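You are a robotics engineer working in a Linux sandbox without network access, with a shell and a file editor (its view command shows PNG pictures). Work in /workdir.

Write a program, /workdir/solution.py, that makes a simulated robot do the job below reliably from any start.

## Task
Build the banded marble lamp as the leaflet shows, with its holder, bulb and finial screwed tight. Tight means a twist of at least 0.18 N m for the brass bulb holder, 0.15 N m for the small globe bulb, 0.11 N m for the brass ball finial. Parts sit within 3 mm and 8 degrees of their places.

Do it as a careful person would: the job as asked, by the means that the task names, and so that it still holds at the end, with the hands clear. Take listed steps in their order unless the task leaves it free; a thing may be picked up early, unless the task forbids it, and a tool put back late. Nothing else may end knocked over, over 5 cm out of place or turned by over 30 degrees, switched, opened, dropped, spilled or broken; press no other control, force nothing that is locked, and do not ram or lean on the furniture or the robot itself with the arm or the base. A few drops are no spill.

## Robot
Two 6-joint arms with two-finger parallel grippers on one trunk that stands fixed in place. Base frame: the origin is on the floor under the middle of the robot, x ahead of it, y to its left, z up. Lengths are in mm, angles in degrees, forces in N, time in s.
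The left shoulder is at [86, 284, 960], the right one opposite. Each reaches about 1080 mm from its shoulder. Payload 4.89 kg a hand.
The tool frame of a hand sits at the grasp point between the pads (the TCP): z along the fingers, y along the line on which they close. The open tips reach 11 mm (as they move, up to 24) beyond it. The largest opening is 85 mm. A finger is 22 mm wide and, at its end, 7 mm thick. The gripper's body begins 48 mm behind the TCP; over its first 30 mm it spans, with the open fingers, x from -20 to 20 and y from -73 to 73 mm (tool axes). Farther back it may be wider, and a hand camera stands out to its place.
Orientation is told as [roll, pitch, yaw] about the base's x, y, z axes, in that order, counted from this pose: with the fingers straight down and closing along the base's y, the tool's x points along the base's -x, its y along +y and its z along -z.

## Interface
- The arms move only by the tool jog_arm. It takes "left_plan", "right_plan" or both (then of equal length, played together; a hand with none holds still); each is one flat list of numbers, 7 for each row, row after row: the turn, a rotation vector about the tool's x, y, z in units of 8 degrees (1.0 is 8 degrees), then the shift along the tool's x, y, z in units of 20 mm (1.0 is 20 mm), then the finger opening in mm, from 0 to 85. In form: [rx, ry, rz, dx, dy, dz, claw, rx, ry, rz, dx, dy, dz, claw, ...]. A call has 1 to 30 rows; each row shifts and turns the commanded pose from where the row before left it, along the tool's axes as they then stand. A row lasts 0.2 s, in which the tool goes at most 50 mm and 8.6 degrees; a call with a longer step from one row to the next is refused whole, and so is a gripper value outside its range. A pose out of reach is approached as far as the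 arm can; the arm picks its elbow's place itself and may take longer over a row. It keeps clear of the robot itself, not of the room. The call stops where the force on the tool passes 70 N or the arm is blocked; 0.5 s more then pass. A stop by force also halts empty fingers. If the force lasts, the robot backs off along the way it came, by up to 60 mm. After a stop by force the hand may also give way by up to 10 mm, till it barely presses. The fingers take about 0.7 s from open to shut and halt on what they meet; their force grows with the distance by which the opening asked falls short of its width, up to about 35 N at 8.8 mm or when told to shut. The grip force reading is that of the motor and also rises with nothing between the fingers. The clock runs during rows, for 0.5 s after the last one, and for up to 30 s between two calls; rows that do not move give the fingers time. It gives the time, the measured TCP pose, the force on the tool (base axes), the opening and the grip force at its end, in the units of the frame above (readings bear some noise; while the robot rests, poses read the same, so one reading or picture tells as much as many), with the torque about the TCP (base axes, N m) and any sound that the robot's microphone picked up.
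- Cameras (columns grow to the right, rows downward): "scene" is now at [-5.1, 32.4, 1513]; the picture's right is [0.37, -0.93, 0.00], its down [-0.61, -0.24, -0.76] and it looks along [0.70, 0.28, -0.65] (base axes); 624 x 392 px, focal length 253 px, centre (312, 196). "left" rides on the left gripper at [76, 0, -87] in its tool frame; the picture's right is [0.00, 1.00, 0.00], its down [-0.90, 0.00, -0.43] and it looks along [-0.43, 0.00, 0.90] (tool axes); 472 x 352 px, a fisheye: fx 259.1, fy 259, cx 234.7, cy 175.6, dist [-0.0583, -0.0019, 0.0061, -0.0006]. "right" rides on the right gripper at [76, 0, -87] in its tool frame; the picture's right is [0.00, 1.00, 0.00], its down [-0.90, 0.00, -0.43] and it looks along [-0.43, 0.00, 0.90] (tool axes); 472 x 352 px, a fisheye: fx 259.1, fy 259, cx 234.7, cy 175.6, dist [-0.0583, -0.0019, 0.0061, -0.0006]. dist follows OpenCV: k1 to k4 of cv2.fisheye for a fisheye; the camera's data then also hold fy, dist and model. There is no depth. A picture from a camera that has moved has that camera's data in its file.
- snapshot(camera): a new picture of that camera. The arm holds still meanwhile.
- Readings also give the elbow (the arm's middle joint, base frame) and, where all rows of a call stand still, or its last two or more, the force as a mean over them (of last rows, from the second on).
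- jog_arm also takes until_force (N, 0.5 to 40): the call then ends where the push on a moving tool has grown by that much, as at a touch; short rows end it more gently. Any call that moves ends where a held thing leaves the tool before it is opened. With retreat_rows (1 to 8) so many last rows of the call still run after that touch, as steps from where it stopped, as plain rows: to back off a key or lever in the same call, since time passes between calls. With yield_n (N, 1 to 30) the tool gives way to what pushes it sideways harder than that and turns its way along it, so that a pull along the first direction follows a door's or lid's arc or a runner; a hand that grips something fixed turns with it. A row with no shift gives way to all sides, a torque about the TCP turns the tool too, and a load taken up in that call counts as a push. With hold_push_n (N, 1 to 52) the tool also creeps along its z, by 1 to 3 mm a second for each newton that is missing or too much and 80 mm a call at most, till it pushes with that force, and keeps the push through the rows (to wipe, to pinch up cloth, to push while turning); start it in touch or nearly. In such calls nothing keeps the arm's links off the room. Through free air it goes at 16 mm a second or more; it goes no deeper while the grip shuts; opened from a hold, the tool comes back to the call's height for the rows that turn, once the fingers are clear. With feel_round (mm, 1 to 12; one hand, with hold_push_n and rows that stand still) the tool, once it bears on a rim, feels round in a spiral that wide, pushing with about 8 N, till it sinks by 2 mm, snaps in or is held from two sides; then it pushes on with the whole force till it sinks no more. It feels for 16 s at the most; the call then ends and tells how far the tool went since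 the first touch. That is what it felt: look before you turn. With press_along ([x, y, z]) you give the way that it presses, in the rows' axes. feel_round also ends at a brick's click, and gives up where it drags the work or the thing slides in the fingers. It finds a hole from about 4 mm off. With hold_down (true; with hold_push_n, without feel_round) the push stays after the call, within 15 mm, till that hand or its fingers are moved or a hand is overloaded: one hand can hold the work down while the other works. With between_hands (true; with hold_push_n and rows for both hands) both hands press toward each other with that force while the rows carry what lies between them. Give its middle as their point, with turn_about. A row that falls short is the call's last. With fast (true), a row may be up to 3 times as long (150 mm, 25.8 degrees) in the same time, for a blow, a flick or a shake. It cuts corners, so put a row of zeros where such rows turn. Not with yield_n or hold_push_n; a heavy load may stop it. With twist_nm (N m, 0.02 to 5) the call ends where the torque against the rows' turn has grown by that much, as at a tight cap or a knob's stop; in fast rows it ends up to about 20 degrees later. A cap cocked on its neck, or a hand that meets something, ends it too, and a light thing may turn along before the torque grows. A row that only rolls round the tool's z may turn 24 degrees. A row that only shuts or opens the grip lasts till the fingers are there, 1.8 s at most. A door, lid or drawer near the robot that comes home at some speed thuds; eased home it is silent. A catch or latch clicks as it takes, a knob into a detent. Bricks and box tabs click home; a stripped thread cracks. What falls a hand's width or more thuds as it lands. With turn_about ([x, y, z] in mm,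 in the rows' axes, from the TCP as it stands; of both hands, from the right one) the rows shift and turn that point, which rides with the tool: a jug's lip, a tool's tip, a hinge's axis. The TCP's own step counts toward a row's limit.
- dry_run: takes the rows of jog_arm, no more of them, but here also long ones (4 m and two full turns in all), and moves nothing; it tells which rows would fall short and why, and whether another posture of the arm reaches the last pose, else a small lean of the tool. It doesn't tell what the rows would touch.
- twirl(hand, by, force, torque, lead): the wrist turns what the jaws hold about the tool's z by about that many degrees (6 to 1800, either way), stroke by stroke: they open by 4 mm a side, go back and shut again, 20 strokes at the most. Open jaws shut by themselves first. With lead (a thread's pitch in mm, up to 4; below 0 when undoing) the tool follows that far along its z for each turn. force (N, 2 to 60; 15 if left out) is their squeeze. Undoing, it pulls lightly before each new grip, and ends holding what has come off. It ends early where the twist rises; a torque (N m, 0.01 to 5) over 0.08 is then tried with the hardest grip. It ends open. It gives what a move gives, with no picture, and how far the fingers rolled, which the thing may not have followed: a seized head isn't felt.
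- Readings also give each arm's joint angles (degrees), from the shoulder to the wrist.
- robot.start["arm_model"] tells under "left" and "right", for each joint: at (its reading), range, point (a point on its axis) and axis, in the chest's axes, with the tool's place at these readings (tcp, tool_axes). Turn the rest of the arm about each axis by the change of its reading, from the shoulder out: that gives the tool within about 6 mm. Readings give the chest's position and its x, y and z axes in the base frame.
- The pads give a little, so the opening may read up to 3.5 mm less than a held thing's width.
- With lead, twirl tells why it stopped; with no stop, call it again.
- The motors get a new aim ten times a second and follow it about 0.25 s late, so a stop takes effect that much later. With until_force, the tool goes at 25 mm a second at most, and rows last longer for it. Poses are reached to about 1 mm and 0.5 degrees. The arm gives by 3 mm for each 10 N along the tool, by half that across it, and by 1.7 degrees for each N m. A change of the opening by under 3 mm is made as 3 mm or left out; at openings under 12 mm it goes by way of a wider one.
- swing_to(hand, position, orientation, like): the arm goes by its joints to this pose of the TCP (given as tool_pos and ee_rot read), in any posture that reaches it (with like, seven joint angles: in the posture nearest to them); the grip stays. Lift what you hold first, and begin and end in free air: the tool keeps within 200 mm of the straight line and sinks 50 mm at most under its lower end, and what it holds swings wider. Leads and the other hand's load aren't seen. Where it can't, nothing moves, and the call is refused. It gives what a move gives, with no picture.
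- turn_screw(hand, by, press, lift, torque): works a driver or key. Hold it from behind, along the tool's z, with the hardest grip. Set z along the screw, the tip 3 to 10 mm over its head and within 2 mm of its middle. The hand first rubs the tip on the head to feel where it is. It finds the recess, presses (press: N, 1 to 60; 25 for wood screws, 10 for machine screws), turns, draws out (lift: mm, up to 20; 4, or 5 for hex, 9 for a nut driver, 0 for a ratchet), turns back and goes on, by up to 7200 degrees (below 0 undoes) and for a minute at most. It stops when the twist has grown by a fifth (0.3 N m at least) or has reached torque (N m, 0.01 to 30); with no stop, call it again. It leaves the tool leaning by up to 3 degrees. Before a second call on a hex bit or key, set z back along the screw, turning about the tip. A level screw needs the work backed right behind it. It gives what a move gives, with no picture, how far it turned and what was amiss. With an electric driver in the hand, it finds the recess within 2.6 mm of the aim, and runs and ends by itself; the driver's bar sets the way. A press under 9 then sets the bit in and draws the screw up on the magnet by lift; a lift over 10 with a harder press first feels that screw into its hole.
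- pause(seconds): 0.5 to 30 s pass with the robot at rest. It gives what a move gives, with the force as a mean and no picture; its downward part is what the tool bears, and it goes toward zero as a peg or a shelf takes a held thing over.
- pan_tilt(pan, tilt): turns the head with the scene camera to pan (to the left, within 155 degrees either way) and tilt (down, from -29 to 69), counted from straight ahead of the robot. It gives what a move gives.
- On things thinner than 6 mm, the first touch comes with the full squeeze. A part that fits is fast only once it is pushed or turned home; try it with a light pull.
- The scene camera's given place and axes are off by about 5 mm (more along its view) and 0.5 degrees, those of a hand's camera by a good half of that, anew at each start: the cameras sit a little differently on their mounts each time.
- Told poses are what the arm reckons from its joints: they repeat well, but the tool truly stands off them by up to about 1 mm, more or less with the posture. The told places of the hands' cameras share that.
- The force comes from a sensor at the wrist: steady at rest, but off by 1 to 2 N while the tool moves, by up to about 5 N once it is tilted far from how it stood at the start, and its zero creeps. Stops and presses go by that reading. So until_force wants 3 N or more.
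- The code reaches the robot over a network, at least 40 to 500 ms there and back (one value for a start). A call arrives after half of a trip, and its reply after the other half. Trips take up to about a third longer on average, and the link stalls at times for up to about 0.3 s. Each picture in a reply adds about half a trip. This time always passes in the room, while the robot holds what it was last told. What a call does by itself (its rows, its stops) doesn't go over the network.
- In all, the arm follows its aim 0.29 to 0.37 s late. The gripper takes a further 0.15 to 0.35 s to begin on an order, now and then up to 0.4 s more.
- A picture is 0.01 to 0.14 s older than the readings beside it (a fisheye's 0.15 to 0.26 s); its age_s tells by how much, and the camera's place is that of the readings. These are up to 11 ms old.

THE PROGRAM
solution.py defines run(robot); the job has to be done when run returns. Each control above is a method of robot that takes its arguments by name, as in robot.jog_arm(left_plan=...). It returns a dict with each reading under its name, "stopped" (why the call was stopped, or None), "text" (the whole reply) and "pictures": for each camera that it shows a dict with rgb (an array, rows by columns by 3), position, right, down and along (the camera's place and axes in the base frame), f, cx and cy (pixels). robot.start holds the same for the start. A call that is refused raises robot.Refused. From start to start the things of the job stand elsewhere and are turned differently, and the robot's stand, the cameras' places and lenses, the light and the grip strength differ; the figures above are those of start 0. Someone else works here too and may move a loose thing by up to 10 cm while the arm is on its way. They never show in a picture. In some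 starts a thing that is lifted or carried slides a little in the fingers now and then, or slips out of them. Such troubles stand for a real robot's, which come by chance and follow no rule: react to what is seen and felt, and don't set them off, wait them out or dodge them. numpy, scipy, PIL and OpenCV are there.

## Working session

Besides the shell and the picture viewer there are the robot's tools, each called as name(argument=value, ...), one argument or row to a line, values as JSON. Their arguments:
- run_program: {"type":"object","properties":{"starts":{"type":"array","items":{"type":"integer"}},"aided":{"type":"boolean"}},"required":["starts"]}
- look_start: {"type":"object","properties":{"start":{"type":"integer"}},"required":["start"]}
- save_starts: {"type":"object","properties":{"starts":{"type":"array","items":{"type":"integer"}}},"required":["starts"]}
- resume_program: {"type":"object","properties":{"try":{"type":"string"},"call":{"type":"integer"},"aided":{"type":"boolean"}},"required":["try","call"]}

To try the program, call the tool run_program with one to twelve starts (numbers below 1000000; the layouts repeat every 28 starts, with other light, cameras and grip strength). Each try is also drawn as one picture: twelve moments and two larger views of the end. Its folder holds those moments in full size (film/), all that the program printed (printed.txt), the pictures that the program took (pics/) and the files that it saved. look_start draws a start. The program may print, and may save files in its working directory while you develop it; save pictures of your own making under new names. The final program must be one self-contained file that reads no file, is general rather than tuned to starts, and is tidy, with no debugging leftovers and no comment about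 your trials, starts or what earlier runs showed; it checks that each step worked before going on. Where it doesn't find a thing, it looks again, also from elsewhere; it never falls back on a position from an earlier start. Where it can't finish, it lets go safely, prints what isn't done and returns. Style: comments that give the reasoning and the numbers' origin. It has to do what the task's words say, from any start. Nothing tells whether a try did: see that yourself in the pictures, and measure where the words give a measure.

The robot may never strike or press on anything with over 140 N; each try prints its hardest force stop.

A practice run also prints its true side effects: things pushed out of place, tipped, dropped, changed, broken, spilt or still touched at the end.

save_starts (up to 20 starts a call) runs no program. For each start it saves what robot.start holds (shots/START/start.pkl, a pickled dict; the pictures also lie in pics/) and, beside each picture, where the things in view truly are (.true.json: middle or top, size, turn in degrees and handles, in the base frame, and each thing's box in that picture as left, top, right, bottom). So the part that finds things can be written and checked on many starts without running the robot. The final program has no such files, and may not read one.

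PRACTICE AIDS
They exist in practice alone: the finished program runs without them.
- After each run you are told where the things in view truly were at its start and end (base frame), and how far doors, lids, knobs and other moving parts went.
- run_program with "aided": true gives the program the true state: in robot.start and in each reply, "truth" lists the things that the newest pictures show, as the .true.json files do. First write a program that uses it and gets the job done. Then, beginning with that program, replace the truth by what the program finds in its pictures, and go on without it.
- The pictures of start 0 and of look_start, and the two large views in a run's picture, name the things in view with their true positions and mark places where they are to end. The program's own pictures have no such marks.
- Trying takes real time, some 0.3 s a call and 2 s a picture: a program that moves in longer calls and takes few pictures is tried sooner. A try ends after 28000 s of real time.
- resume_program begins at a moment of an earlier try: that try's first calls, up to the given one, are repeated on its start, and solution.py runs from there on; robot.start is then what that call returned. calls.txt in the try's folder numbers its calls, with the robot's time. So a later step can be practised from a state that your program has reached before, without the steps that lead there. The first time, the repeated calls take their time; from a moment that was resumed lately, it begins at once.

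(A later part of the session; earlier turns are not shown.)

```bash
cd /workdir; cat src/90_job.py; cat dev/harness.py dev/build.sh dev/x_drop.py
```

```text
# ======================================================================================
# Building the lamp
# ======================================================================================

SCREWED = ('holder', 'bulb', 'finial')
PATIENCE, MOST_MOVES = 8, 40  # setbacks and moves spent on one step before the robot gives up


def upright(thing):
    return thing.T[2, 2] > 0.9


def reaches(side, point):
    """Whether the hand gets to a point while pointing straight down."""
    return joints(side, pose(point, hand_down())) is not None


def hosts(side, step, base, others):
    """Whether this arm can fit the step's part to a foot at base."""
    planner = Planner(others, None, step, base)
    return any(planner.fitting(side, grip) for grip in grips(Thing(step.kind, base)) if grip.lean in step.leans[:2])


def foreseen(step, site, others):
    """The things as they will be at a later step, when the parts before it have left the bench for the lamp."""
    before = STEPS[:STEPS.index(step)]
    staying = [thing for thing in others if thing.kind != 'foot' and all(thing.kind != done.kind for done in before)]
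    return staying + [site] + [Thing(done.kind, goal) for done in before
                               for goal in done.goals(site.T)[:2 if done.kind == 'saddle' else 1]]


def gap_to(site, thing):
    if np.linalg.norm(thing.middle - site.middle) > thing.shape.radius + 170:
        return np.inf
    return site.shape.distance(place(inverse(site.T) @ thing.T, thing.shape.skin)).min()


def in_the_way(site, others, gap=16.0):
    return [thing for thing in others if thing.kind not in FIXED + ('harp',) and gap_to(site, thing) < gap]


def sites(bench, foot, others):
    """Poses for the foot, those first that leave room around it and take the fewest extra moves."""
    fixed = [thing for thing in others if thing.kind in FIXED]
    room = room_map(bench, fixed)
    fetchers = {thing: {side for side in SIDES if reaches(side, thing.middle + HOVER * UP)} or set(SIDES) for thing in others}
    options = []
    for T in [foot.T] + [pose((x, y, TABLE)) for x in range(670, 860, 12) for y in range(-300, 350, 12)]:
        site, space = Thing('foot', T), room[cell_on_grid(T[:3, 3])]
        if space < 64 or any(gap_to(site, thing) < 8 for thing in fixed):
            continue
        # The hand is highest with the harp, and for the parts up to the bulb never above 280 mm.
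        high, low = ({side for side in SIDES if reaches(side, T[:3, 3] + height * UP)} for height in (380, 280))
        fitters = {step.kind: high if step.kind in ('harp', 'shade', 'finial') else low for step in STEPS}
        handed_over = [thing.kind for thing in others if thing.kind in fitters and not fetchers[thing] & fitters[thing.kind]]
        if high and 'harp' not in handed_over:  # it stands nowhere but in its stand
            # What lies on its side has to be picked up and stood upright in any case.
            moves = sum(0.1 if thing.kind in SCREWED else 1 for thing in in_the_way(site, others))
            moves += len(handed_over) + (T is not foot.T) - 0.5 * (len(high) + len(low))
            options.append((moves - min(space, 130) / 25, site, fitters))
    for _, site, fitters in sorted(options, key=lambda option: option[0]):
        staying = but(others, *in_the_way(site, others)) + [site]
        planner = Planner(foreseen(HARP, site, but(staying, *of_kind(staying, 'harp'))), None, HARP, site.T)
        if (all(planner.direct(harp) for harp in of_kind(others, 'harp'))
                and all(hosts(side, step, site.T, staying) for step in STEPS for side in fitters[step.kind])):
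            yield site


class Fitter(Workshop):
    def __init__(self, robot):
        super().__init__(robot)
        self.site = None  # the foot, as it is to stand or stands

    def partner(self, step):
        """What this step's part goes onto, and the frame from which its heights count."""
        if step in STEPS:
            return self.lamp, self.base()
        stand = self.loose('stand')
        if not stand:
            raise Trouble('the stand is not to be seen')
        return stand, stand[0].T @ pose(STOWING[step.kind][1] * X)

    def planner(self, part, step=None, without=(), away=()):
        others, away = but(self.things, part, *without), list(away)
        if self.site is not None:
            away.append((self.site.middle, 190))  # the shade's radius and the hand's
        if step in STEPS[len(self.lamp):]:
            return Planner(others, self.bench, step, self.site.T, away, self.shunned, foreseen(step, self.site, others))
        return Planner(others, self.bench, step, step and self.partner(step)[1], away, self.shunned)

    # ---- single moves, each of which checks that it worked

    def pick(self, arm, part, grip):
        arm.opening = grip.opening
        self.go(arm, hover_over(part.T @ grip.G))
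        view = arm.look()
        self.confirm([part], [view])
        for thing in self.vanished(view, [part]):
            raise Trouble(f'the {thing.kind} has been moved', thing)
        T = part.T @ grip.G
        self.shunned.append(T)  # till the part is up
        if arm.feel(between(T, hover_over(T), 20)[0]) > 3 or arm.feel(T) > 1.5:
            raise Trouble(f'the fingers met something at the {part.kind}', part)
        off = (inverse(T) @ arm.tool)[:3, 3] * [1, 0, 1]  # closing centres the part between the pads
        arm.fingers(0)
        if arm.empty or not grip.width - 4.5 < arm.width < grip.width + 3.5:
            raise Trouble(f'the fingers shut to {arm.width} mm on the {part.kind}', part)
        arm.held, arm.in_hand, arm.source = part, inverse(grip.G @ pose(off)), part.T
        # The foot weighs 9 N and no other part over 3 N: a harder pull would lift what the part is caught on.
        if arm.feel(shifted(arm.tool, 22 * UP), force=25 if part.kind == 'foot' else 9) > 3:
            arm.feel(T)
            self.release(arm)
            raise Trouble(f'the {part.kind} is caught', part)
        self.shunned.pop()
        arm.follow([shifted(arm.tool, (HOVER - 22) * UP)], step=15)

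    def release(self, arm):
        arm.held = None
        arm.fingers(opening_for(arm.width))

    def put(self, arm, T):
        """Set the held part down on the bench."""
        part = arm.held
        self.go(arm, hover_over(T @ inverse(arm.in_hand)))
        self.see_held(arm, arm.look())
        tool = T @ inverse(arm.in_hand)
        if arm.feel(shifted(tool, 10 * UP), step=15) < 3:
            arm.feel(shifted(tool, -15 * UP), step=4)
        # An early touch means that the part has slid down in the fingers, or that something is under it.
        if (part.T - T)[2, 3] > 6 and self.see_held(arm, arm.look()) > FIRM and (part.T - T)[2, 3] > 6:
            self.shunned.append(tool)
            raise Trouble(f'the {part.kind} did not meet the bench where it should')
        self.release(arm)
        part.T, part.level, part.fallen = T, True, False
        arm.follow([hover_over(arm.tool)], step=15, rest=2)
        self.confirm([part], [arm.look()])

    def push(self, arm, part, first, last):
        """Slide a part along the bench with the shut fingers, and see where it has gone."""
        arm.opening = 0
        self.go(arm, backed(first))
        self.confirm([part], [arm.look()])
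        self.shunned.append(first)
        if arm.feel(first) < 3:
            arm.feel(last, force=8)
        arm.feel(backed(shifted(arm.tool, 4 * unit((first - last)[:3, 3]))), force=12)
        part.doubted = True
        self.survey()

    def mate(self, arm, step, goal):
        """Lower the held part onto its partner till it is home; returns the pose of its seat."""
        part, on_base = arm.held, inverse(self.partner(step)[1]) @ goal

        def tool_at(height):
            T = shifted(self.partner(step)[1] @ on_base, (height - step.seat) * UP)
            tool = T @ inverse(arm.in_hand)
            # Twirling turns about the tool's z, so that has to be plumb.
            return turned(tool, align(tool[:3, 2], -UP), T[:3, 3]) if step.thread else tool

        def height():
            return part.T[2, 3] - TABLE

        def sink():
            arm.feel(shifted(arm.tool, (step.rests - 7 - height()) * UP))
            if step.on_rod and step.home < height() < SHOULDER - 10:  # it only rubs
                arm.feel(shifted(arm.tool, (step.rests - 7 - height()) * UP))
            elif not step.on_rod and step.home < height() < step.home + 6:  # it may have slid in the fingers
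                self.see_held(arm, arm.look())
            return height() < step.home

        for _ in range(3):
            self.go(arm, step.stand_off(tool_at(step.seat), step.halts[0]))
            for halt in step.halts:
                if halt < step.halts[0] and arm.feel(tool_at(halt), step=15) > 3:
                    raise Trouble(f'the {part.kind} met something on its way down')
                # Part and partner in one picture: what is left of the camera's errors shifts both alike.
                view = arm.look()
                if self.see_held(arm, view) < FIRM:
                    raise Trouble(f'the {part.kind} has shifted in the fingers')
                self.confirm(self.partner(step)[0], [view])
                arm.follow([tool_at(halt)], step=15)
            if step.thread and angle(arm.in_hand[:3, 2], -UP) > 4:
                raise Trouble(f'the {part.kind} sits askew in the fingers')
            for over in (8, 4):  # each short move ends nearer its aim than a long one does
                arm.follow([tool_at(step.meets + over)], step=15)
            stuck_at = np.inf
            while not sink():
                if height() > stuck_at - 2:
                    break
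                stuck_at = height()
                arm.feel_round()
            else:
                if height() < step.rests - 5:
                    raise Trouble(f'the {part.kind} met nothing', *self.partner(step)[0][:1])
                return self.partner(step)[1] @ on_base
            arm.feel(shifted(arm.tool, (step.halts[0] - height()) * UP), force=12)
        raise Trouble(f'the {part.kind} does not go on')

    def screw(self, arm, step):
        """Twirl the part till it is tight. The turns that this takes show whether it ran down its thread."""
        part, thread, arm.held = arm.held, step.thread, None
        turns, rolled, torque = 360 * (step.rests - step.seat) / thread.pitch, 0, thread.asked
        for _ in range(8):
            more, stopped = arm.twirl(np.clip(turns + 540 - rolled, 90, 1800), torque, thread.pitch)
            rolled += more
            if stopped and 'torque asked for' in stopped:
                if rolled > 0.6 * turns:
                    return
                break
            if stopped:  # the fingers slip before the twist is reached: a smaller margin has to do
                torque = max(0.85 * torque, 1.3 * thread.needed)
            elif rolled > turns + 700:
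                break
        self.unscrew(arm, step, part, rolled)
        raise Trouble(f'the {part.kind} does not run on its thread', part)

    def unscrew(self, arm, step, part, turns):
        """Undo a part; twirl ends holding it once it has come off."""
        rolled = 0
        while rolled < turns + 720 and arm.width > PINCH[part.kind][1] + 3:
            rolled += max(arm.twirl(-900, 1.5 * step.thread.asked, step.thread.pitch)[0], 300)
        arm.fingers(0)
        arm.held = part

    def attach(self, arm, step, goal):
        part = arm.held
        seat = self.mate(arm, step, goal)
        if step.thread:
            self.screw(arm, step)
            seat = self.base() @ pose(step.seat * UP)
        else:
            self.release(arm)
        part.T, part.level = seat, True
        if step in STEPS:
            self.lamp.append(part)
        arm.follow([backed(arm.tool)], step=15, rest=2)
        view = arm.look()
        self.confirm(self.lamp if step in STEPS else self.partner(step)[0] + [part], [view])
        if step.on_rod and SHOULDER - step.seat < 10:  # too little between seat and shoulder to go by feel alone
            self.things.remove(part)
            self.lost.append(self.lamp.pop())
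            self.find_on_lamp(step, [view])

    # ---- setting up

    def set_up_foot(self):
        """Make the next move toward standing the foot where both arms can work on it."""
        if not self.loose('foot'):
            raise Trouble('the foot is not to be seen')
        foot = self.loose('foot')[0]
        others = but(self.things, foot)
        for site in itertools.islice(sites(self.bench, foot, others), 20):
            self.site = site
            for thing in others:
                thing.ready = False
            if self.prepare() or any(self.shift_aside(thing) for thing in in_the_way(site, others)):
                return
            if not in_the_way(site, others, 8) and (site.T is foot.T or self.move_foot(foot, site, others)):
                self.lamp, self.site = [foot], foot
                return
        raise Trouble('there is no place to build the lamp')

    def move_foot(self, foot, site, others):
        """Carry the foot by its rod, under which its weight hangs plumb."""
        ways = []
        for cost, side, grip in self.planner(foot).picks(foot, range(-2, 5)):
            for yaw in SQUARE if can_grip(side, foot, grip, others) else ():
                there = Thing('foot', site.T @ pose(R=turn(UP, yaw)))
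                if can_grip(side, there, grip, others):
                    ways.append((cost + strain(joints(side, there.T @ grip.G)) + abs(grip.lean - 1) / 4
                                 + angle(there.T[:3, 0], foot.T[:3, 0]) / 180, side, grip, there.T))
        if ways:
            _, side, grip, T = min(ways, key=lambda way: way[0])
            self.pick(self.arms[side], foot, grip)
            self.put(self.arms[side], T)
        return bool(ways)

    # ---- fitting the parts

    def begin(self, step, part, regrips):
        """Carry out the first move of a plan with so many regrips, if there is such a plan."""
        plan = lifts_off(part, but(self.things, part)) and self.planner(part, step).plan(part, regrips)
        if plan:
            side, grip, T = plan[0]
            self.pick(self.arms[side], part, grip)
            if regrips:
                self.put(self.arms[side], T)
            else:
                self.attach(self.arms[side], step, T)
        return bool(plan)

    def prepare(self):
        """Regrip early what will need it: a leaning or far-reaching arm needs room that the lamp will take."""
        for step in STEPS[len(self.lamp):]:
            for part in self.loose(step.kind):
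                stow = part.kind in STOWING and not upright(part)
                part.ready = part.ready or not stow and bool(self.planner(part, step).direct(part))
                if not part.ready:
                    self.inspect(part)
                    if any(self.begin(STOWING[part.kind][0], part, regrips - 1) if stow else self.begin(step, part, regrips)
                           for regrips in (1, 2)):
                        return True
        return False

    def advance(self, step):
        """Make the next move toward fitting this step's part."""
        parts = self.loose(step.kind)
        if not parts:
            raise Trouble(f'no {step.kind} is to be seen')
        for part in parts:
            self.inspect(part)
        if step.kind in STOWING and not upright(parts[0]):
            step = STOWING[step.kind][0]
        if not any(self.begin(step, part, regrips) for regrips in range(3) for part in parts):
            self.make_room(step, max(parts, key=lambda part: load_gap(part, but(self.things, part))))

    def make_room(self, step, part):
        """Move a loose neighbour that keeps the hand from a part, or else get the part itself into the open."""
        def is_key(other):
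            planner = self.planner(part, step, [other])
            return lifts_off(part, planner.others) and (planner.plan(part, 0) or planner.plan(part, 1))

        near = [other for other in but(self.loose(), part) if other.kind not in FIXED + ('harp',)
                and np.linalg.norm(other.middle - part.middle) < 130 + other.shape.radius]
        near.sort(key=lambda other: -overlap(part, other))
        for thing in itertools.chain(filter(is_key, near), [part], (other for other in near if overlap(part, other) > -30)):
            if self.shift_aside(thing, [(part.middle, 170)]):
                return
        for side, first, last in self.planner(part).pushes(part):
            return self.push(self.arms[side], part, first, last)
        raise Trouble(f'no grip on the {step.kind} is free', part)

    def shift_aside(self, thing, away=()):
        """Put a thing elsewhere, upright if that can be had in one move."""
        if not lifts_off(thing, but(self.things, thing)):
            return False
        self.inspect(thing)
        if thing.kind == 'bulb' and not upright(thing) and self.begin(STOWING['bulb'][0], thing, 0):
            return True
        planner = self.planner(thing, away=away)
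        for side, grip, there in planner.placings(thing.kind, planner.usable_picks(thing), ways_up(thing), planner.spots(thing)):
            self.pick(self.arms[side], thing, grip)
            self.put(self.arms[side], there.T)
            return True
        return False

    # ---- when something goes wrong

    def rise(self, arm):
        """Straight up, the way it came down, till the hand and its load are clear of everything."""
        others = but(self.things, arm.held)
        for lift in range(0, 200, 15):
            T = shifted(arm.tool, lift * UP)
            if joints(arm.side, shifted(T, 15 * UP), SLACK) is None:
                break
            load = 30 if arm.held is None else load_gap(Thing(arm.held.kind, T @ arm.in_hand), others)
            if bench_gap(T, arm.width) > 45 and min(load, hand_gap(T, arm.width, others)) > 8:
                break
        if lift:
            arm.feel(T, force=25)

    def set_down(self, arm):
        """Leave what the hand holds where it can be picked up again."""
        part, grip = arm.held, Grip(inverse(arm.in_hand), 0, arm.width)
        planner, picks = self.planner(part), [(0, arm.side, grip)]
        for _, _, there in planner.placings(part.kind, picks, ways_up(Thing(part.kind, arm.source)), planner.spots(part)):
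            return self.put(arm, there.T)
        if part.kind in STOWING and not any(stand.doubted for stand in self.loose('stand')):
            step = STOWING[part.kind][0]
            fitting = self.planner(part, step).fitting(arm.side, grip)
            if fitting:
                return self.attach(arm, step, fitting[1])
        for _, _, there in planner.placings(part.kind, picks, [part.T[2, :3]], planner.spots(part)):
            return self.put(arm, there.T)
        raise Trouble(f'there is no place for the {part.kind}')

    def clear_hands(self):
        for arm in self.arms.values():
            if arm.held is not None and arm.empty:
                self.things.remove(arm.held)
                self.lost.append(arm.held)
                arm.held.fallen, arm.held = True, None
            if arm.held is None and arm.opening == 0:
                self.release(arm)
            self.rise(arm)
            if arm.held is not None:
                self.set_down(arm)

    def next_move(self):
        if not self.lamp:
            self.set_up_foot()
        elif not self.prepare():
            self.advance(STEPS[len(self.lamp) - 1])

    def build(self):
        moves, setbacks, unsure = collections.Counter(), collections.Counter(), True
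        while len(self.lamp) <= len(STEPS) and moves[len(self.lamp)] < MOST_MOVES and setbacks[len(self.lamp)] < PATIENCE:
            moves[len(self.lamp)] += 1
            try:
                if unsure:
                    self.clear_hands()
                    self.survey()
                    unsure = False
                else:
                    self.next_move()
            except Trouble as trouble:
                print(f'{trouble}; looking again')
                setbacks[len(self.lamp)] += 1
                unsure = True
        self.finish()

    def retire(self, arm):
        if arm.held is not None:  # no better place was found: it is lowered onto whatever is under it
            arm.feel(shifted(arm.tool, (TABLE - arm.tool[2, 3]) * UP))
            self.release(arm)
            self.rise(arm)
        self.park(arm)

    def finish(self):
        for action in [self.clear_hands] + [functools.partial(self.retire, arm) for arm in self.arms.values()]:
            try:
                action()
            except Trouble as trouble:
                print(trouble)
        undone = [step.kind for step in STEPS[max(len(self.lamp) - 1, 0):]]
        print('not fitted: ' + ', '.join(undone) if undone else 'the lamp is built, and holder, bulb and finial are tight')


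def run(robot):
    Fitter(robot).build()


# ---------------- dev harness (not in the final file) ----------------
import pickle, time, os, traceback, json
np.set_printoptions(precision=1, suppress=True, linewidth=200)
KIND={'marble lamp foot':'foot','short marble block':'short block','brass band':'band','thin marble block':'thin block','tall marble block':'tall block','harp saddle':'saddle','brass lamp harp':'harp','small lampshade':'shade','brass bulb holder':'holder','small globe bulb':'bulb','brass ball finial':'finial','oak parts stand':'stand','oak peg board':'peg board'}
class Dev:
    n=0;job=None;log=None;truth=[];looks=[];t=0;drop=False
def note(*a):
    Dev.log.write(f'[{Dev.n} {Dev.t:.0f}s] '+' '.join(str(x) for x in a)+'\n');Dev.log.flush()
class Spy:
    def __init__(s,r): s.r=r;s.start=r.start;s.Refused=r.Refused
    def __getattr__(s,name):
        def f(**k):
            try: o=getattr(s.r,name)(**k)
            except s.r.Refused as e: note('REFUSED',name,e);raise
            Dev.n+=1
            if o.get('truth'): Dev.truth=o['truth']
            if name!='snapshot':
                Dev.t=o['time_s'];h='left' if 'left_plan' in k or k.get('hand')=='left' else 'right'
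                opt={a:(np.round(b,2).tolist() if a!='hand' else b) for a,b in k.items() if 'plan' not in a}
                note('   ',name[:5],h[0],len(k.get(h+'_plan',[]))//7,opt or '',o[h+'_tool_pos'],o[h+'_ee_rot'],'F',o[h+'_contact_force'],'T',o[h+'_torque'],'w',o[h+'_grip_width'],(o['stopped'] or '')[:400 if name=='twirl' else 75],
                  {a:v for a,v in o.items() if not a.startswith(('left_','right_','chest','head','time','text','truth','pictures','stopped','left joints','right joints'))} or '')
            return o
        return f
def state(j):
    ix={id(t):i for i,t in enumerate(j.things)}
    return dict(n=Dev.n,things=[dict(kind=t.kind,T=t.T,level=t.level,inspected=t.inspected,doubted=t.doubted,fallen=t.fallen,ready=t.ready) for t in j.things],extra=dict(shunned=j.shunned,fruitless=j.fruitless),lost=[(t.kind,t.T,t.fallen) for t in j.lost],site=None if j.site is None else ix.get(id(j.site),j.site.T),source={h:a.source for h,a in j.arms.items()},lamp=[ix[id(t)] for t in j.lamp],bench=None if j.bench is None else np.packbits(j.bench),
      arms={h:(a.mount.error,a.opening,ix.get(id(a.held)),a.in_hand) for h,a in j.arms.items()})
def restore(j,S):
    Dev.n=S['n'];j.things=[]
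    for d in S['things']:
        t=Thing(d['kind'],d['T'],d['level']);t.inspected=d['inspected'];t.doubted=d.get('doubted',False);t.fallen=d.get('fallen',False);t.ready=d.get('ready',False);j.things.append(t)
    for k,T,f in S.get('lost',[]): j.lost.append(Thing(k,T));j.lost[-1].fallen=f
    x=S.get('site',S['lamp'][0] if S['lamp'] else None);j.site=None if x is None else j.things[x] if isinstance(x,int) else Thing('foot',x)
    j.lamp=[j.things[i] for i in S['lamp']];j.bench=None if S['bench'] is None else np.unpackbits(S['bench']).reshape(GRID_SIZE)
    j.__dict__.update(S.get('extra',{}))
    for h,(e,o,i,H) in S['arms'].items():
        j.arms[h].source=S.get('source',{}).get(h)
        a=j.arms[h];a.mount.correct(e-a.mount.error);a.opening=o;a.held=None if i is None else j.things[i];a.in_hand=H
def err(t):
    c=[a for a in Dev.truth if KIND.get(a['name'])==t.kind]
    if not c: return ''
    a=min(c,key=lambda a:np.linalg.norm(t.middle-a['centre']))
    return f"err {t.middle-a['centre']} tilt {angle(t.T[:3,2],UP):.0f}/{a['tilt']} yaw {(bearing(t.T[:3,0])-a['yaw']+45)%90-45:.1f}"
def wrap(cls,name,before=None,after=None):
    f=getattr(cls,name)
    def g(s,*a,**k):
        x=before(s,*a,**k) if before else None
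        try: r=f(s,*a,**k)
        except Trouble as e:
            if name in('confirm','see_held'): after(s,x,None,*a,**k)
            raise
        if after: after(s,x,r,*a,**k)
        return r
    setattr(cls,name,g)
def install():
    def looked(s,x,v):
        pickle.dump(dict(state(Dev.job),side=s.side,tool=v.tool,opening=v.opening,jpg=cv2.imencode('.png',v.rgb)[1],cam=dict(f=v.focal[0],fy=v.focal[1],cx=v.centre[0],cy=v.centre[1],dist=v.dist),truth=Dev.truth,bench=None),Dev.looks);Dev.looks.flush();note('    look')
    wrap(Arm,'look',None,looked)
    def ck(s,*a,**k):
        pickle.dump(state(s),open(f'ck{Dev.n}.pkl','wb'));note('CKPT',len(s.lamp),getattr(a[0],'kind','') if a else '',f'cpu {time.process_time():.0f}')
    wrap(Fitter,'next_move',ck);wrap(Fitter,'clear_hands',ck)
    wrap(Fitter,'pick',lambda s,a,p,g:note('PICK',p.kind,a.side,'lean',g.lean,'w',g.width,p.middle))
    wrap(Fitter,'put',lambda s,a,T:note('PUT',T[:3,3],T[2,:3]))
    wrap(Fitter,'mate',lambda s,a,st,*r:note('MATE',st.kind),lambda s,x,r,a,st,*b:note('  reached',round(a.held.T[2,3]-TABLE,1),'of',st.rests))
    wrap(Workshop,'find_on_lamp',None,lambda s,x,r,st,v:note('  ONLAMP',st.kind,s.things[-1].kind,round(s.things[-1].T[2,3]-TABLE,1),round(s.things[-1].score,2),len(s.lamp),err(s.things[-1])))
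    wrap(Workshop,'hunt',lambda s,k,g:note('HUNTING',k),lambda s,x,r,k,g:note('HUNT',k,(s.things[-1].middle,s.things[-1].T[2,:3],round(s.things[-1].score,2),err(s.things[-1])) if k not in missing(s.things) else 'not found'))
    wrap(Fitter,'push',lambda s,a,p,f,l:note('PUSH',p.kind,a.side,p.middle,(l-f)[:3,3]))
    travel=Workshop.travel;rng=np.random.default_rng(int(os.getcwd().split('start')[-1].split('/')[0]) if 'start' in os.getcwd() else None);play=Arm.play
    def dropping(s,arm,T):
        Dev.drop=arm.held is not None and rng.random()<DROP(arm.held.kind)
        travel(s,arm,T)
    def played(s,rows,**k):
        if Dev.drop:
            Dev.drop=False;i=int(rng.integers(max(1,len(rows)//4),max(2,min(len(rows)-3,26))));w=min(85,s.width+25);note('DROPPED',s.held.kind)
            s.link.call('jog_arm',**{s.side+'_plan':[float(v) for n,row in enumerate(rows[:i+3]) for v in (*row[:3]/8,*row[3:]/20,w if n>=i else 0)]});rows=[np.zeros(6)]*3
        return play(s,rows,**k)
    Workshop.travel=dropping;Arm.play=played
    wrap(Arm,'feel_round',lambda s:note('FEELROUND',s.held.kind,round(s.held.T[2,3]-TABLE,1)))
    wrap(Workshop,'confirm',lambda s,g,v:g[0].T,lambda s,x,r,g,v:note('  confirm',g[0].kind,len(g),'moved',g[0].T[:3,3]-x[:3,3],turn_vector(g[0].T[:3,:3]@x[:3,:3].T),'sup',round(support(g,v,s.things) or 0,2),err(g[0]),err(g[-1]) if len(g)>1 else ''))
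    wrap(Workshop,'see_held',lambda s,a,v:(a.held.T,support([a.held],[v],s.things)),lambda s,x,r,a,v:note('  held moved',a.held.middle-place(x[0],a.held.shape.middle),turn_vector(a.held.T[:3,:3]@x[0][:3,:3].T),'sup',round(x[1] or 0,2),round(r or 0,2),err(a.held)))
    wrap(Workshop,'survey',None,lambda s,x,r:note('SURVEY missing',missing(s.things),[(t.kind,round(t.score,2)) for t in s.things],{h:a.mount.error for h,a in s.arms.items()}))
    old=Trouble.__init__
    Trouble.__init__=lambda s,m,*d:(old(s,m,*d),note('TROUBLE',m))[0]
def run(robot):
    Dev.log=open('log.txt','w');Dev.looks=open('looks.pkl','wb');install()
    Dev.job=j=Fitter(Spy(robot))
    if RESUME: restore(j,pickle.load(open(RESUME,'rb')))
    try: MAIN(j)
    except BaseException: print(traceback.format_exc()[-200:]);note(traceback.format_exc())
    print('lamp',len(j.lamp),f'{Dev.t:.0f}s cpu {time.process_time():.0f}')
RESUME=None
def DROP(kind): return 0
def MAIN(j): j.build()
#!/bin/bash
# build.sh final | build.sh [resume ckpt|-] [extra.py]
cd /workdir
if [ "$1" = final ]; then cat src/*.py > solution.py; exit; fi
cat src/*.py dev/harness.py > solution.py
[ -n "$1" ] && [ "$1" != - ] && echo "RESUME='/workdir/runs/$1'" >> solution.py
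[ -n "$2" ] && cat dev/$2 >> solution.py
python3 -m py_compile solution.py && echo built
def DROP(kind): return 0.2*(int(os.getcwd().split('start')[-1].split('/')[0])%2)*(kind!='foot') if 'start' in os.getcwd() else 0
```

```bash
cd /workdir/dev; cat t11.py; cat dv.py | head -60; cat simall.sh; cat t39.py; cat sum.py; cat lg.sh
```

```text
from dv import *
for s in map(int,sys.argv[1:]):
    M=mounts();V=survey_views(s,M);t0=time.time();calibrate([],V,(5,4,2));G=Ground(V);TR=truth(s);TH=[]
    take_stock(G,TH);t1=time.time();calibrate([t for t in TH if t.kind!='leaflet'],V,(2,1.5))
    o=[]
    for t in TH:
        if t.kind=='leaflet':continue
        a=min([a for a in TR if a['kind']==t.kind],key=lambda a:np.linalg.norm(t.middle-a['centre']));e=t.middle-a['centre']
        if t.kind=='peg board':e[2]=0
        tl=angle(t.T[:3,2],UP)-a['tilt']
        if np.linalg.norm(e)>2 or abs(tl)>3 or t.score<.55:o.append(f'{t.kind} {t.score:.2f} {e.round(1)} {tl:.0f}')
    print(s,f'{t1-t0:.0f}+{time.time()-t1:.0f}s','MISSING',missing(TH),*o,sep=' | ')
    pickle.dump(({h:M[h].error for h in M},[(t.kind,t.T,t.level) for t in TH]),open(f'/tmp/w{s}.pkl','wb'))
"""dev helpers: load src modules, load logs"""
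import glob,pickle,json,time,sys
exec(''.join(open(f).read() for f in sorted(glob.glob('/workdir/src/*.py'))))
from vlib import grid,label,face,plane
np.set_printoptions(precision=2,suppress=True,linewidth=200)
KIND={'marble lamp foot':'foot','short marble block':'short block','brass band':'band','thin marble block':'thin block','tall marble block':'tall block','harp saddle':'saddle','brass lamp harp':'harp','small lampshade':'shade','brass bulb holder':'holder','small globe bulb':'bulb','brass ball finial':'finial','oak parts stand':'stand','oak peg board':'peg board'}
def truth(s):
    T={}
    for c in ('scene','left','right'):
        for t in json.load(open(f'/workdir/shots/{s%28}/pics/000_{c}.true.json'))['things']: T[(t['name'],tuple(t['centre']))]=t
    return [dict(t,kind=KIND[t['name']]) for t in T.values() if t['name'] in KIND]
def mounts(): return {'left':Mount(),'right':Mount()}
def survey_views(s,M,run='007'):
    return [View(p,h,pose(*T),w,M[h]) for h,T,w,p in pickle.load(open(f'/workdir/runs/{run}_start{s}/log.pkl','rb'))]
def overlay(v,things,k=3,box=None,hand=False,others=None):
    im=cv2.resize(v.rgb,None,fx=k,fy=k,interpolation=cv2.INTER_CUBIC)
    for t in things:
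        P,_=v.contour(t,things if others is None else others)
        for u in v.project(P): cv2.circle(im,tuple(((u+.5)*k-.5).round().astype(int).tolist()),1 if k>3 else 0,(255,0,0),-1)
    if hand:
        for s in v.hand:
            c=s.corners; P=np.vstack([line(a,b,4,True) for a,b in itertools.combinations(c,2)])
            cv2.polylines(im,[cv2.convexHull((v.project(place(v.tool,P))*k).astype(np.int32))],True,(0,255,255))
    if box is not None:
        u=v.project(np.array(box[0],float))*k;r=int(box[1]*k)
        im=cv2.getRectSubPix(im,(2*r,2*r),(float(round(u[0]))+.5,float(round(u[1]))+.5))
    return im
def lying_thing(kind,c,az,tilt,level=True):
    R=turn(UP,az)@turn(Y,tilt);return Thing(kind,pose(np.array(c)-R@SHAPES[kind].middle,R),level)
def true_things(s,kinds=('foot','short block','tall block','thin block','band','shade','peg board','stand')):
    out=[]
    for t in truth(s):
        if t['kind'] in kinds:
            R=turn(UP,t['yaw']);out.append(Thing(t['kind'],pose([*t['centre'][:2],t['foot_top_z'][0]],R)))
    return out
def close_views(M):
    return [(n,t,View(p,h,pose(*T),85,M[h])) for n,h,t,p,T in pickle.load(open('/workdir/runs/005_start0/log.pkl','rb'))[6:]]
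def gauge(v,o,u,w,x0,x1,z0,z1,k,step=10):
    a=x0+(np.arange(int((x1-x0)*k))+.5)/k;b=z1-(np.arange(int((z1-z0)*k))+.5)/k
    m=v.project(o+a[None,:,None]*u+b[:,None,None]*w).astype(np.float32)
    im=cv2.remap(v.rgb,m[...,0],m[...,1],cv2.INTER_CUBIC);g=im.copy()
    for x in range(-200,200,step): cv2.line(g,(int((x-x0)*k),0),(int((x-x0)*k),2000),(255,0,255) if x%50==0 else (0,0,255))
    for z in range(-200,200,step): cv2.line(g,(0,int((z1-z)*k)),(2000,int((z1-z)*k)),(255,0,255) if z%50==0 else (0,0,255));cv2.putText(im,str(z),(0,int((z1-z)*k)),0,.4,(255,255,255))
    return cv2.addWeighted(im,.8,g,.2,0)
def world(s):
    E,TT=pickle.load(open(f'/tmp/w{s}.pkl','rb'));M=mounts()
    for h in M: M[h].correct(E[h])
    return M,survey_views(s,M),[Thing(*a) for a in TT]
#!/bin/bash
# simall.sh from to [opts]
cd /workdir/dev; export OMP_NUM_THREADS=1 OPENBLAS_NUM_THREADS=1; a=$1; b=$2; shift 2
timeout 570 python3 sim.py "$@" $(seq $a 2 $b) > /tmp/a.txt 2>&1 & timeout 570 python3 sim.py "$@" $(seq $((a+1)) 2 $b) > /tmp/b.txt 2>&1; wait
sort -n /tmp/a.txt /tmp/b.txt > /tmp/all.txt
grep -v "OK .*bad 0  " /tmp/all.txt | grep -v "OK .*bad 0 $" | cut -c1-260 | head -40
awk '/OK/{n++;p+=$4;c+=$8;if($8+0>m)m=$8+0} END{print n" of "NR" ok, picks "p/n", cpu "c/n" max "m}' /tmp/all.txt
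"""replay hunts: t39.py run[:n] ..."""
from lk import *
import re,dv
np.set_printoptions(precision=1)
ims=[]
for a in sys.argv[1:]:
  for d in sorted(glob.glob(f'/workdir/runs/{a.split(":")[0]}*')):
    run=d.split('/')[-1];LL=None;ck=0
    for l in open(d+'/log.txt'):
        n=re.match(r'\[(\d+)',l)
        if not n:continue
        n=int(n.group(1))
        if 'CKPT' in l:ck=n
        m=re.search(r'HUNT (\w+( block)?)',l)
        if not m or m.group(1)=='harp' and run<'023' or ':' in a and str(n) not in a.split(':')[1:]:continue
        kind=m.group(1);LL=LL or looks_of(run);mine=[L for L in LL if ck<L['n']<=n];V=[view_of(L) for L in mine];TH=things_of(mine[-1])
        k=next((i for i in range(1,len(mine)) if mine[i-1]['side']=='right' and np.hypot(*(mine[i-1]['tool'][:2,3]-(790,-280)))<9),13)
        tr=[t for L in mine for t in L['truth'] if KIND.get(t['name'])==kind and all(np.linalg.norm(x.middle-t['centre'])>5 for x in of_kind(TH,kind))]
        if not tr or tr[-1]['centre'][2]<700:continue
        tr=tr[-1];c=np.array(tr['centre']);close=[v for v in V[k:] if np.linalg.norm(v.T[:3,3]-c)<330]
        g0=Ground(V[:k]);near=min([np.linalg.norm((p-c)[:2]) for p in g0.patches(TH)]+[999]);g=Ground(V[:k]+close)
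        t0=time.process_time();G=fallen_guesses(g,TH,kind,c+[10,-10,0],10 if near<30 else 100)+usual_guesses(g,TH,[kind]);m=len(TH);accept(G,g.views,TH)
        G=sorted(G,key=lambda x:-(x.score or 0));ok=len(TH)>m;x=TH[-1] if ok else G[0]
        second=[y for y in G if np.linalg.norm(y.middle-x.middle)>2.5 or abs(angle(y.T[:3,2],UP)-angle(x.T[:3,2],UP))>8][:1]
        print(run[-2:],n,kind,f'patch {near:.0f} close {len(close)} {time.process_time()-t0:.0f}s',ok,round(x.score,2),x.middle-c,f"tilt {angle(x.T[:3,2],UP):.0f}/{tr['tilt']}",'next',[round(float(y.score or 0),2) for y in second],flush=True)
        for v in best_views(x,g.views,3):ims.append(overlay(v,[x],3,(c,60),others=TH))
grid(ims[:18],6)
"""sum.py NNN : one-screen summary of a batch"""
import sys,glob,re
for d in sorted(glob.glob(f'/workdir/runs/{sys.argv[1]}_start*'),key=lambda d:int(d.split('start')[-1])):
    L=open(d+'/log.txt').read().split('\n');s=int(d.split('start')[-1])
    ck=[l for l in L if 'CKPT' in l]
    tw=[];cur=0
    for l in L:
        m=re.search(r"fingers rolled': (-?[\d.]+)",l)
        if 'MATE' in l and cur: tw.append(cur);cur=0
        if m: cur+=int(float(m.group(1)))
    if cur: tw.append(cur)
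    print(f'== {s} (L{s%28})',ck[-1] if ck else '','twirls',tw,'FR',[l.split('FEELROUND ')[1] for l in L if 'FEELROUND' in l])
    for l in L:
        if 'TROUBLE' in l or 'REFUSED' in l or 'Error' in l or ('SURVEY' in l and 'missing []' not in l) or 'heard' in l and 'twirl' not in l: print('   ',(l.split('] [(')[0] if 'SURVEY' in l else l.split(']')[0]+'] heard '+l.split("'heard'")[1][:40] if 'heard' in l else l)[:130])
#!/bin/bash
# lg.sh run from to : log lines between call numbers
awk -v a=${2:-0} -v b=${3:-99999} '{n=substr($1,2)+0} n>=a && n<=b' /workdir/runs/$1/log.txt | sed 's/array(//g; s/np.float64//g; s/, /,/g; s/stopped in row/STOP/; s/the force on the tool changed by as much.*asked/touch/; s/the force on the tool changed by .*/touch/' | cut -c1-${4:-230}
```

```bash
cd /workdir/dev; export OMP_NUM_THREADS=1 OPENBLAS_NUM_THREADS=1; (python3 t11.py 0 2 4 6 8 10 > /tmp/a.txt 2>&1 & python3 t11.py 1 3 5 7 9 11 > /tmp/b.txt 2>&1; wait); sort -n /tmp/a.txt /tmp/b.txt; cat sim.py
```

```text
0 | 14+1s | MISSING | []
1 | 15+1s | MISSING | [] | bulb 0.69 [ 1.  -0.2 -1.2] -6
2 | 15+1s | MISSING | []
3 | 14+1s | MISSING | []
4 | 15+1s | MISSING | [] | saddle 0.69 [-1.4  1.5  0.4] 1
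5 | 15+1s | MISSING | [] | saddle 0.68 [-1.3 -1.6  0.8] 0 | band 0.59 [-1.3 -1.6  0. ] 0
6 | 14+1s | MISSING | [] | bulb 0.50 [ 0.9 -0.2 -0.7] -0
7 | 14+1s | MISSING | []
8 | 14+1s | MISSING | []
9 | 14+1s | MISSING | []
10 | 15+1s | MISSING | [] | bulb 0.64 [-0.6 -0.1 -1.8] -4
11 | 14+1s | MISSING | [] | saddle 0.73 [ 0.6  0.1 -5. ] -7
"""Offline kinematic sim of the planning logic with perfect perception. sim.py [-v] [-d dropchance] seeds..."""
from dv import *
import traceback
np.set_printoptions(precision=0)
BENCH=np.unpackbits(pickle.load(open(sorted(glob.glob('/workdir/runs/020_start28/ck*'))[-1],'rb'))['bench']).reshape(GRID_SIZE)
def first_ck(run):
    ns=sorted(int(f.split('ck')[-1][:-4]) for f in glob.glob(f'/workdir/runs/{run}/ck*'))
    return next(S for S in (pickle.load(open(f'/workdir/runs/{run}/ck{n}.pkl','rb')) for n in ns) if S['things'])
def real_worlds():
    W={}
    for f in sorted(glob.glob('/workdir/runs/0[2-9]*_start*/ck0.pkl')):
        run=f.split('/')[-2];W.setdefault(int(run.split('start')[1])%28,[]).append(run)
    return W
REAL=real_worlds()
def make_world(s,rng):
    for run in REAL.get(s%28,[]):
        S=first_ck(run)
        if len(S['things'])==len(KIT): return [Thing(d['kind'],d['T'],d['level']) for d in S['things']],np.unpackbits(S['bench']).reshape(GRID_SIZE)
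    TH=true_things(s,('foot','short block','tall block','thin block','band','shade','peg board','stand','harp'))
    st,hp=of_kind(TH,'stand')[0],of_kind(TH,'harp')[0]
    if (hp.middle-st.middle)@st.T[:3,0]<0: st.T=st.T@pose(R=turn(UP,180))
    hp.T=st.T@pose((SOCKET_X,0,STAND_SEAT))
    for t in truth(s):
        if t['kind'] in('holder','bulb','finial','saddle'):
            best=None
            for k in range(200):
                az=rng.uniform(0,360)
                if t['kind']=='saddle':
                    R=turn(heading(az),t['tilt'])@turn(UP,t['yaw']);c=Thing('saddle',pose(np.array(t['centre'])-R@SHAPES['saddle'].middle,R),t['tilt']<2)
                else: c=lying_thing(t['kind'],t['centre'],az,t['tilt'])
                low=place(c.T,c.shape.corners)[:,2].min()-TABLE
                o=max(max(overlap(c,x) for x in TH),-low)
                if best is None or o<best[0]:best=o,c
                if o<0.5:break
            TH.append(best[1])
    return TH,BENCH
class Fake:
    Refused=type('Refused',(Exception,),{})
    def __init__(s):
        s.T={h:PARK[h] for h in SIDES};s.w={h:85. for h in SIDES};s.t=0;s.grip=0;s.start=s.read()
    def read(s,stopped=None,**k):
        r=dict(stopped=stopped,**k)
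        for h in SIDES:
            y,p,ro=Rotation.from_matrix(s.T[h][:3,:3]@np.diag([-1,1,-1])).as_euler('ZYX',degrees=True)
            q=joints(h,s.T[h]);s.__dict__.setdefault('q',{})
            if q is not None:s.q[h]=q
            r.update({h+'_tool_pos':s.T[h][:3,3],h+'_ee_rot':[ro,p,y],h+'_grip_width':s.w[h],h+'_joint angles':np.insert(s.q[h],2,0)})
        return r
    def jog_arm(s,left_plan=None,right_plan=None,until_force=None,**k):
        h='left' if left_plan else 'right';rows=np.reshape(left_plan or right_plan,(-1,7));arm=s.job.arms[h];s.t+=.2*len(rows)+1
        for r in rows:
            T=s.T[h]@pose(r[3:6]*20,turn(r[:3]*8,1))
            s.w[h]=s.grip if r[6]==0 else r[6]
            if arm.held is not None and until_force and T[2,3]<s.T[h][2,3]-.01:
                under=s.floor-(T@arm.in_hand)[2,3]
                if under>0: s.T[h]=shifted(T,under*UP);return s.read('as much as was asked')
            s.T[h]=T
            if joints(h,T) is None: s.job.say('   UNREACHABLE',h,T[:3,3]);s.job.bad+=1
            if arm.held is not None and not until_force and s.job.rng.random()<s.job.chance: s.job.drop(arm);s.w[h]=s.grip=0;return s.read('the held thing left the tool')
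        return s.read()
    def twirl(s,hand,by,**k):
        s.w[hand]+=8;s.t+=60;return s.read('torque asked for',**{'fingers rolled':5000})
Arm.look=lambda s:None
class Sim(Fitter):
    def __init__(j,seed,verbose,chance=0):
        j.r=Fake();super().__init__(j.r);j.r.job=j;j.rng=np.random.default_rng(seed);j.world,j.bench=make_world(seed,j.rng)
        j.verbose,j.chance,j.picks,j.bad,j.log,j.troubles=verbose,chance,0,0,[],[];j.things=list(j.world)
    def say(j,*a):
        j.log.append(' '.join(map(str,a)))
        if j.verbose:print(f'{time.process_time():.1f}',*a)
    def survey(j):
        views=j.overview();j.say('survey',len(views))
        if len(views)<9:j.bad+=1
        if len(j.lamp)==1:j.lamp=[]
        j.things=list(j.world)
        for t in j.things:t.doubted=False
        j.lost=[]
    def confirm(j,*a):pass
    def find_on_lamp(j,*a):t=j.lost.pop();j.things.append(t);j.lamp.append(t)
    def vanished(j,*a):return []
    def see_held(j,*a):return 1
    def inspect(j,t):
        if not(t.inspected or t.level and t.kind!='holder'):
            if len(j.views_from(viewpoints(t.middle,175,j.things,2)))<2:j.say('   FEW VIEWS',t.kind);j.bad+=1
        t.inspected=True
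    def drop(j,arm):
        t=arm.held;rests=[UP]*3+[-UP]*(t.kind not in('finial','shade','foot','band','thin block'))+[X,Y]*('block' in t.kind)
        if t.kind=='saddle':rests=[UP,UP,-UP,tipped(119,Y)]
        elif t.kind in ON_ITS_SIDE:rests=[tipped(ON_ITS_SIDE[t.kind],a) for a in (X,Y)]*2+([] if t.kind=='bulb' else rests[2:4])
        if t.kind=='harp':rests=[tipped(85,Y)]
        if t.kind=='foot':rests=[UP]
        p=(j.r.T[arm.side]@arm.in_hand)[:3,3]*[1,1,0];rest=Rest(t.kind,rests[j.rng.integers(len(rests))],360).T
        for k in range(500):
            c=Thing(t.kind,shifted(turned(rest,turn(UP,j.rng.uniform(0,360)),np.zeros(3)),p+np.r_[j.rng.normal(0,15+k/4,2),0]))
            if max(overlap(c,x) for x in j.world if x is not t)<0 and j.bench[tuple(np.clip(cell_of(c.middle),0,np.subtract(GRID_SIZE,1)))]:break
        j.world[j.world.index(t)]=c;j.say('DROP',t.kind,c.middle[:2],(c.T[2,:3]).round().astype(int))
    def pick(j,arm,part,grip):
        if j.chance and j.rng.random()<.06 and part.kind!='harp' and part.T[2,3]<TABLE+30 and not(part.kind=='bulb' and upright(part)):
            for k in range(200):
                rest=Rest(part.kind,UP if upright(part) else tipped(ON_ITS_SIDE.get(part.kind,0)),360).T
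                c=Thing(part.kind,shifted(turned(rest,turn(UP,j.rng.uniform(0,360)),np.zeros(3)),part.middle*[1,1,0]+heading(j.rng.uniform(0,360))*j.rng.uniform(30,100)))
                if max(overlap(c,x) for x in j.world if x is not part)<-3 and room_map(j.bench,[])[tuple(np.clip(cell_of(c.middle),0,np.subtract(GRID_SIZE,1)))]>c.shape.radius*.8:
                    j.world[j.world.index(part)]=c;j.say('DROP moved',c.kind,c.middle);raise Trouble('slipped/moved')
        j.picks+=1;j.r.grip=grip.width;j.say('pick',part.kind,arm.side,grip.lean,part.middle);super().pick(arm,part,grip)
    def push(j,arm,part,first,last):
        j.r.grip=0;j.say('PUSH',part.kind,arm.side,part.middle,(last-first)[:3,3],first[:3,2]*100);j.pushed=True
        v=(last-first)[:3,3];c=Thing(part.kind,shifted(part.T,v-6*unit(v)));j.world[j.world.index(part)]=c;super().push(arm,part,first,last)
    def put(j,arm,T):
        j.r.floor=T[2,3];j.say('  put',T[:3,3],T[2,:3]*100);super().put(arm,T)
    def mate(j,arm,step,goal):
        j.r.floor=TABLE+step.rests;j.say('  mate',step.kind,step.seat);return super().mate(arm,step,goal)
    def finish(j):
        try:
            j.clear_hands()
            for arm in j.arms.values():j.park(arm)
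        except Trouble as e:j.say('FINISH',e);j.bad+=1
import builtins,dv
def spy_print(*a,**k):
    if 'looking again' in str(a[0]):SIM.troubles.append(str(a[0]).replace('; looking again',''));SIM.say('TROUBLE',*a)
dv.__dict__["print"]=spy_print
def play(seed,verbose=False,chance=0):
    j=Sim(seed,verbose,chance);t0=time.process_time()
    global SIM;SIM=j
    try:j.build()
    except Exception:print(seed,'CRASH',traceback.format_exc()[-250:].replace('\n','|'))
    tr=collections.Counter(t for t in j.troubles if 'slipped' not in t)
    print(seed,'OK  ' if len(j.lamp)>len(STEPS) else f'FAIL at {len(j.lamp)}','picks',j.picks,f'sim {j.r.t:.0f}s cpu {time.process_time()-t0:.0f}s','bad',j.bad,dict(tr) or '',[l[5:] for l in j.log if l.startswith(('DROP','PUSH'))] or '',flush=True)
    return j
if __name__=='__main__':
    a=sys.argv[1:];v='-v' in a;a=[x for x in a if x!='-v'];c=0
    if '-d' in a:i=a.index('-d');c=float(a[i+1]);del a[i:i+2]
    for s in a: play(int(s),v,c)
```

```bash
cd /workdir/dev; time ./simall.sh 0 27
```

```text
28 of 28 ok, picks 18.2143, cpu 15.4643 max 23
real	3m40.449s
user	7m13.328s
sys	0m0.202s
```

```bash
cd /workdir/dev; export OMP_NUM_THREADS=1 OPENBLAS_NUM_THREADS=1; timeout 500 python3 t39.py 022_start43 022_start41
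```

```text
43 179 bulb patch 2 close 12 8s True 0.51 [ 0.7  0.  -0. ] tilt 180/180 next [0.38]
43 444 shade patch 4 close 6 17s True 0.68 [0.2 0.3 0.5] tilt 1/0 next [0.69]
43 549 bulb patch 5 close 15 11s False 0.31 [-2.3 -1.2  0.8] tilt 165/155 next [0.29]
41 150 bulb patch 9 close 9 7s True 0.65 [-0.1  0.3 -0.7] tilt 78/78 next [0.55]
41 407 holder patch 3 close 13 5s True 0.64 [ 0.2  0.4 -0.4] tilt 1/0 next [0.29]
41 535 bulb patch 7 close 13 10s True 0.6 [ 0.7 -0.2 -0.8] tilt 69/71 next [0.54]
41 646 bulb patch 4 close 15 9s True 0.65 [ 0.5 -0.5  1.7] tilt 89/78 next [0.63]
41 727 bulb patch 4 close 15 9s True 0.7 [-1.1 -1.6  2.2] tilt 91/78 next [0.51]
41 808 bulb patch 5 close 16 10s True 0.69 [ 0.5 -0.4  0.2] tilt 82/78 next [0.63]
41 888 bulb patch 5 close 15 9s True 0.7 [ 0.5  0.5 -2.7] tilt 70/78 next [0.64]
```

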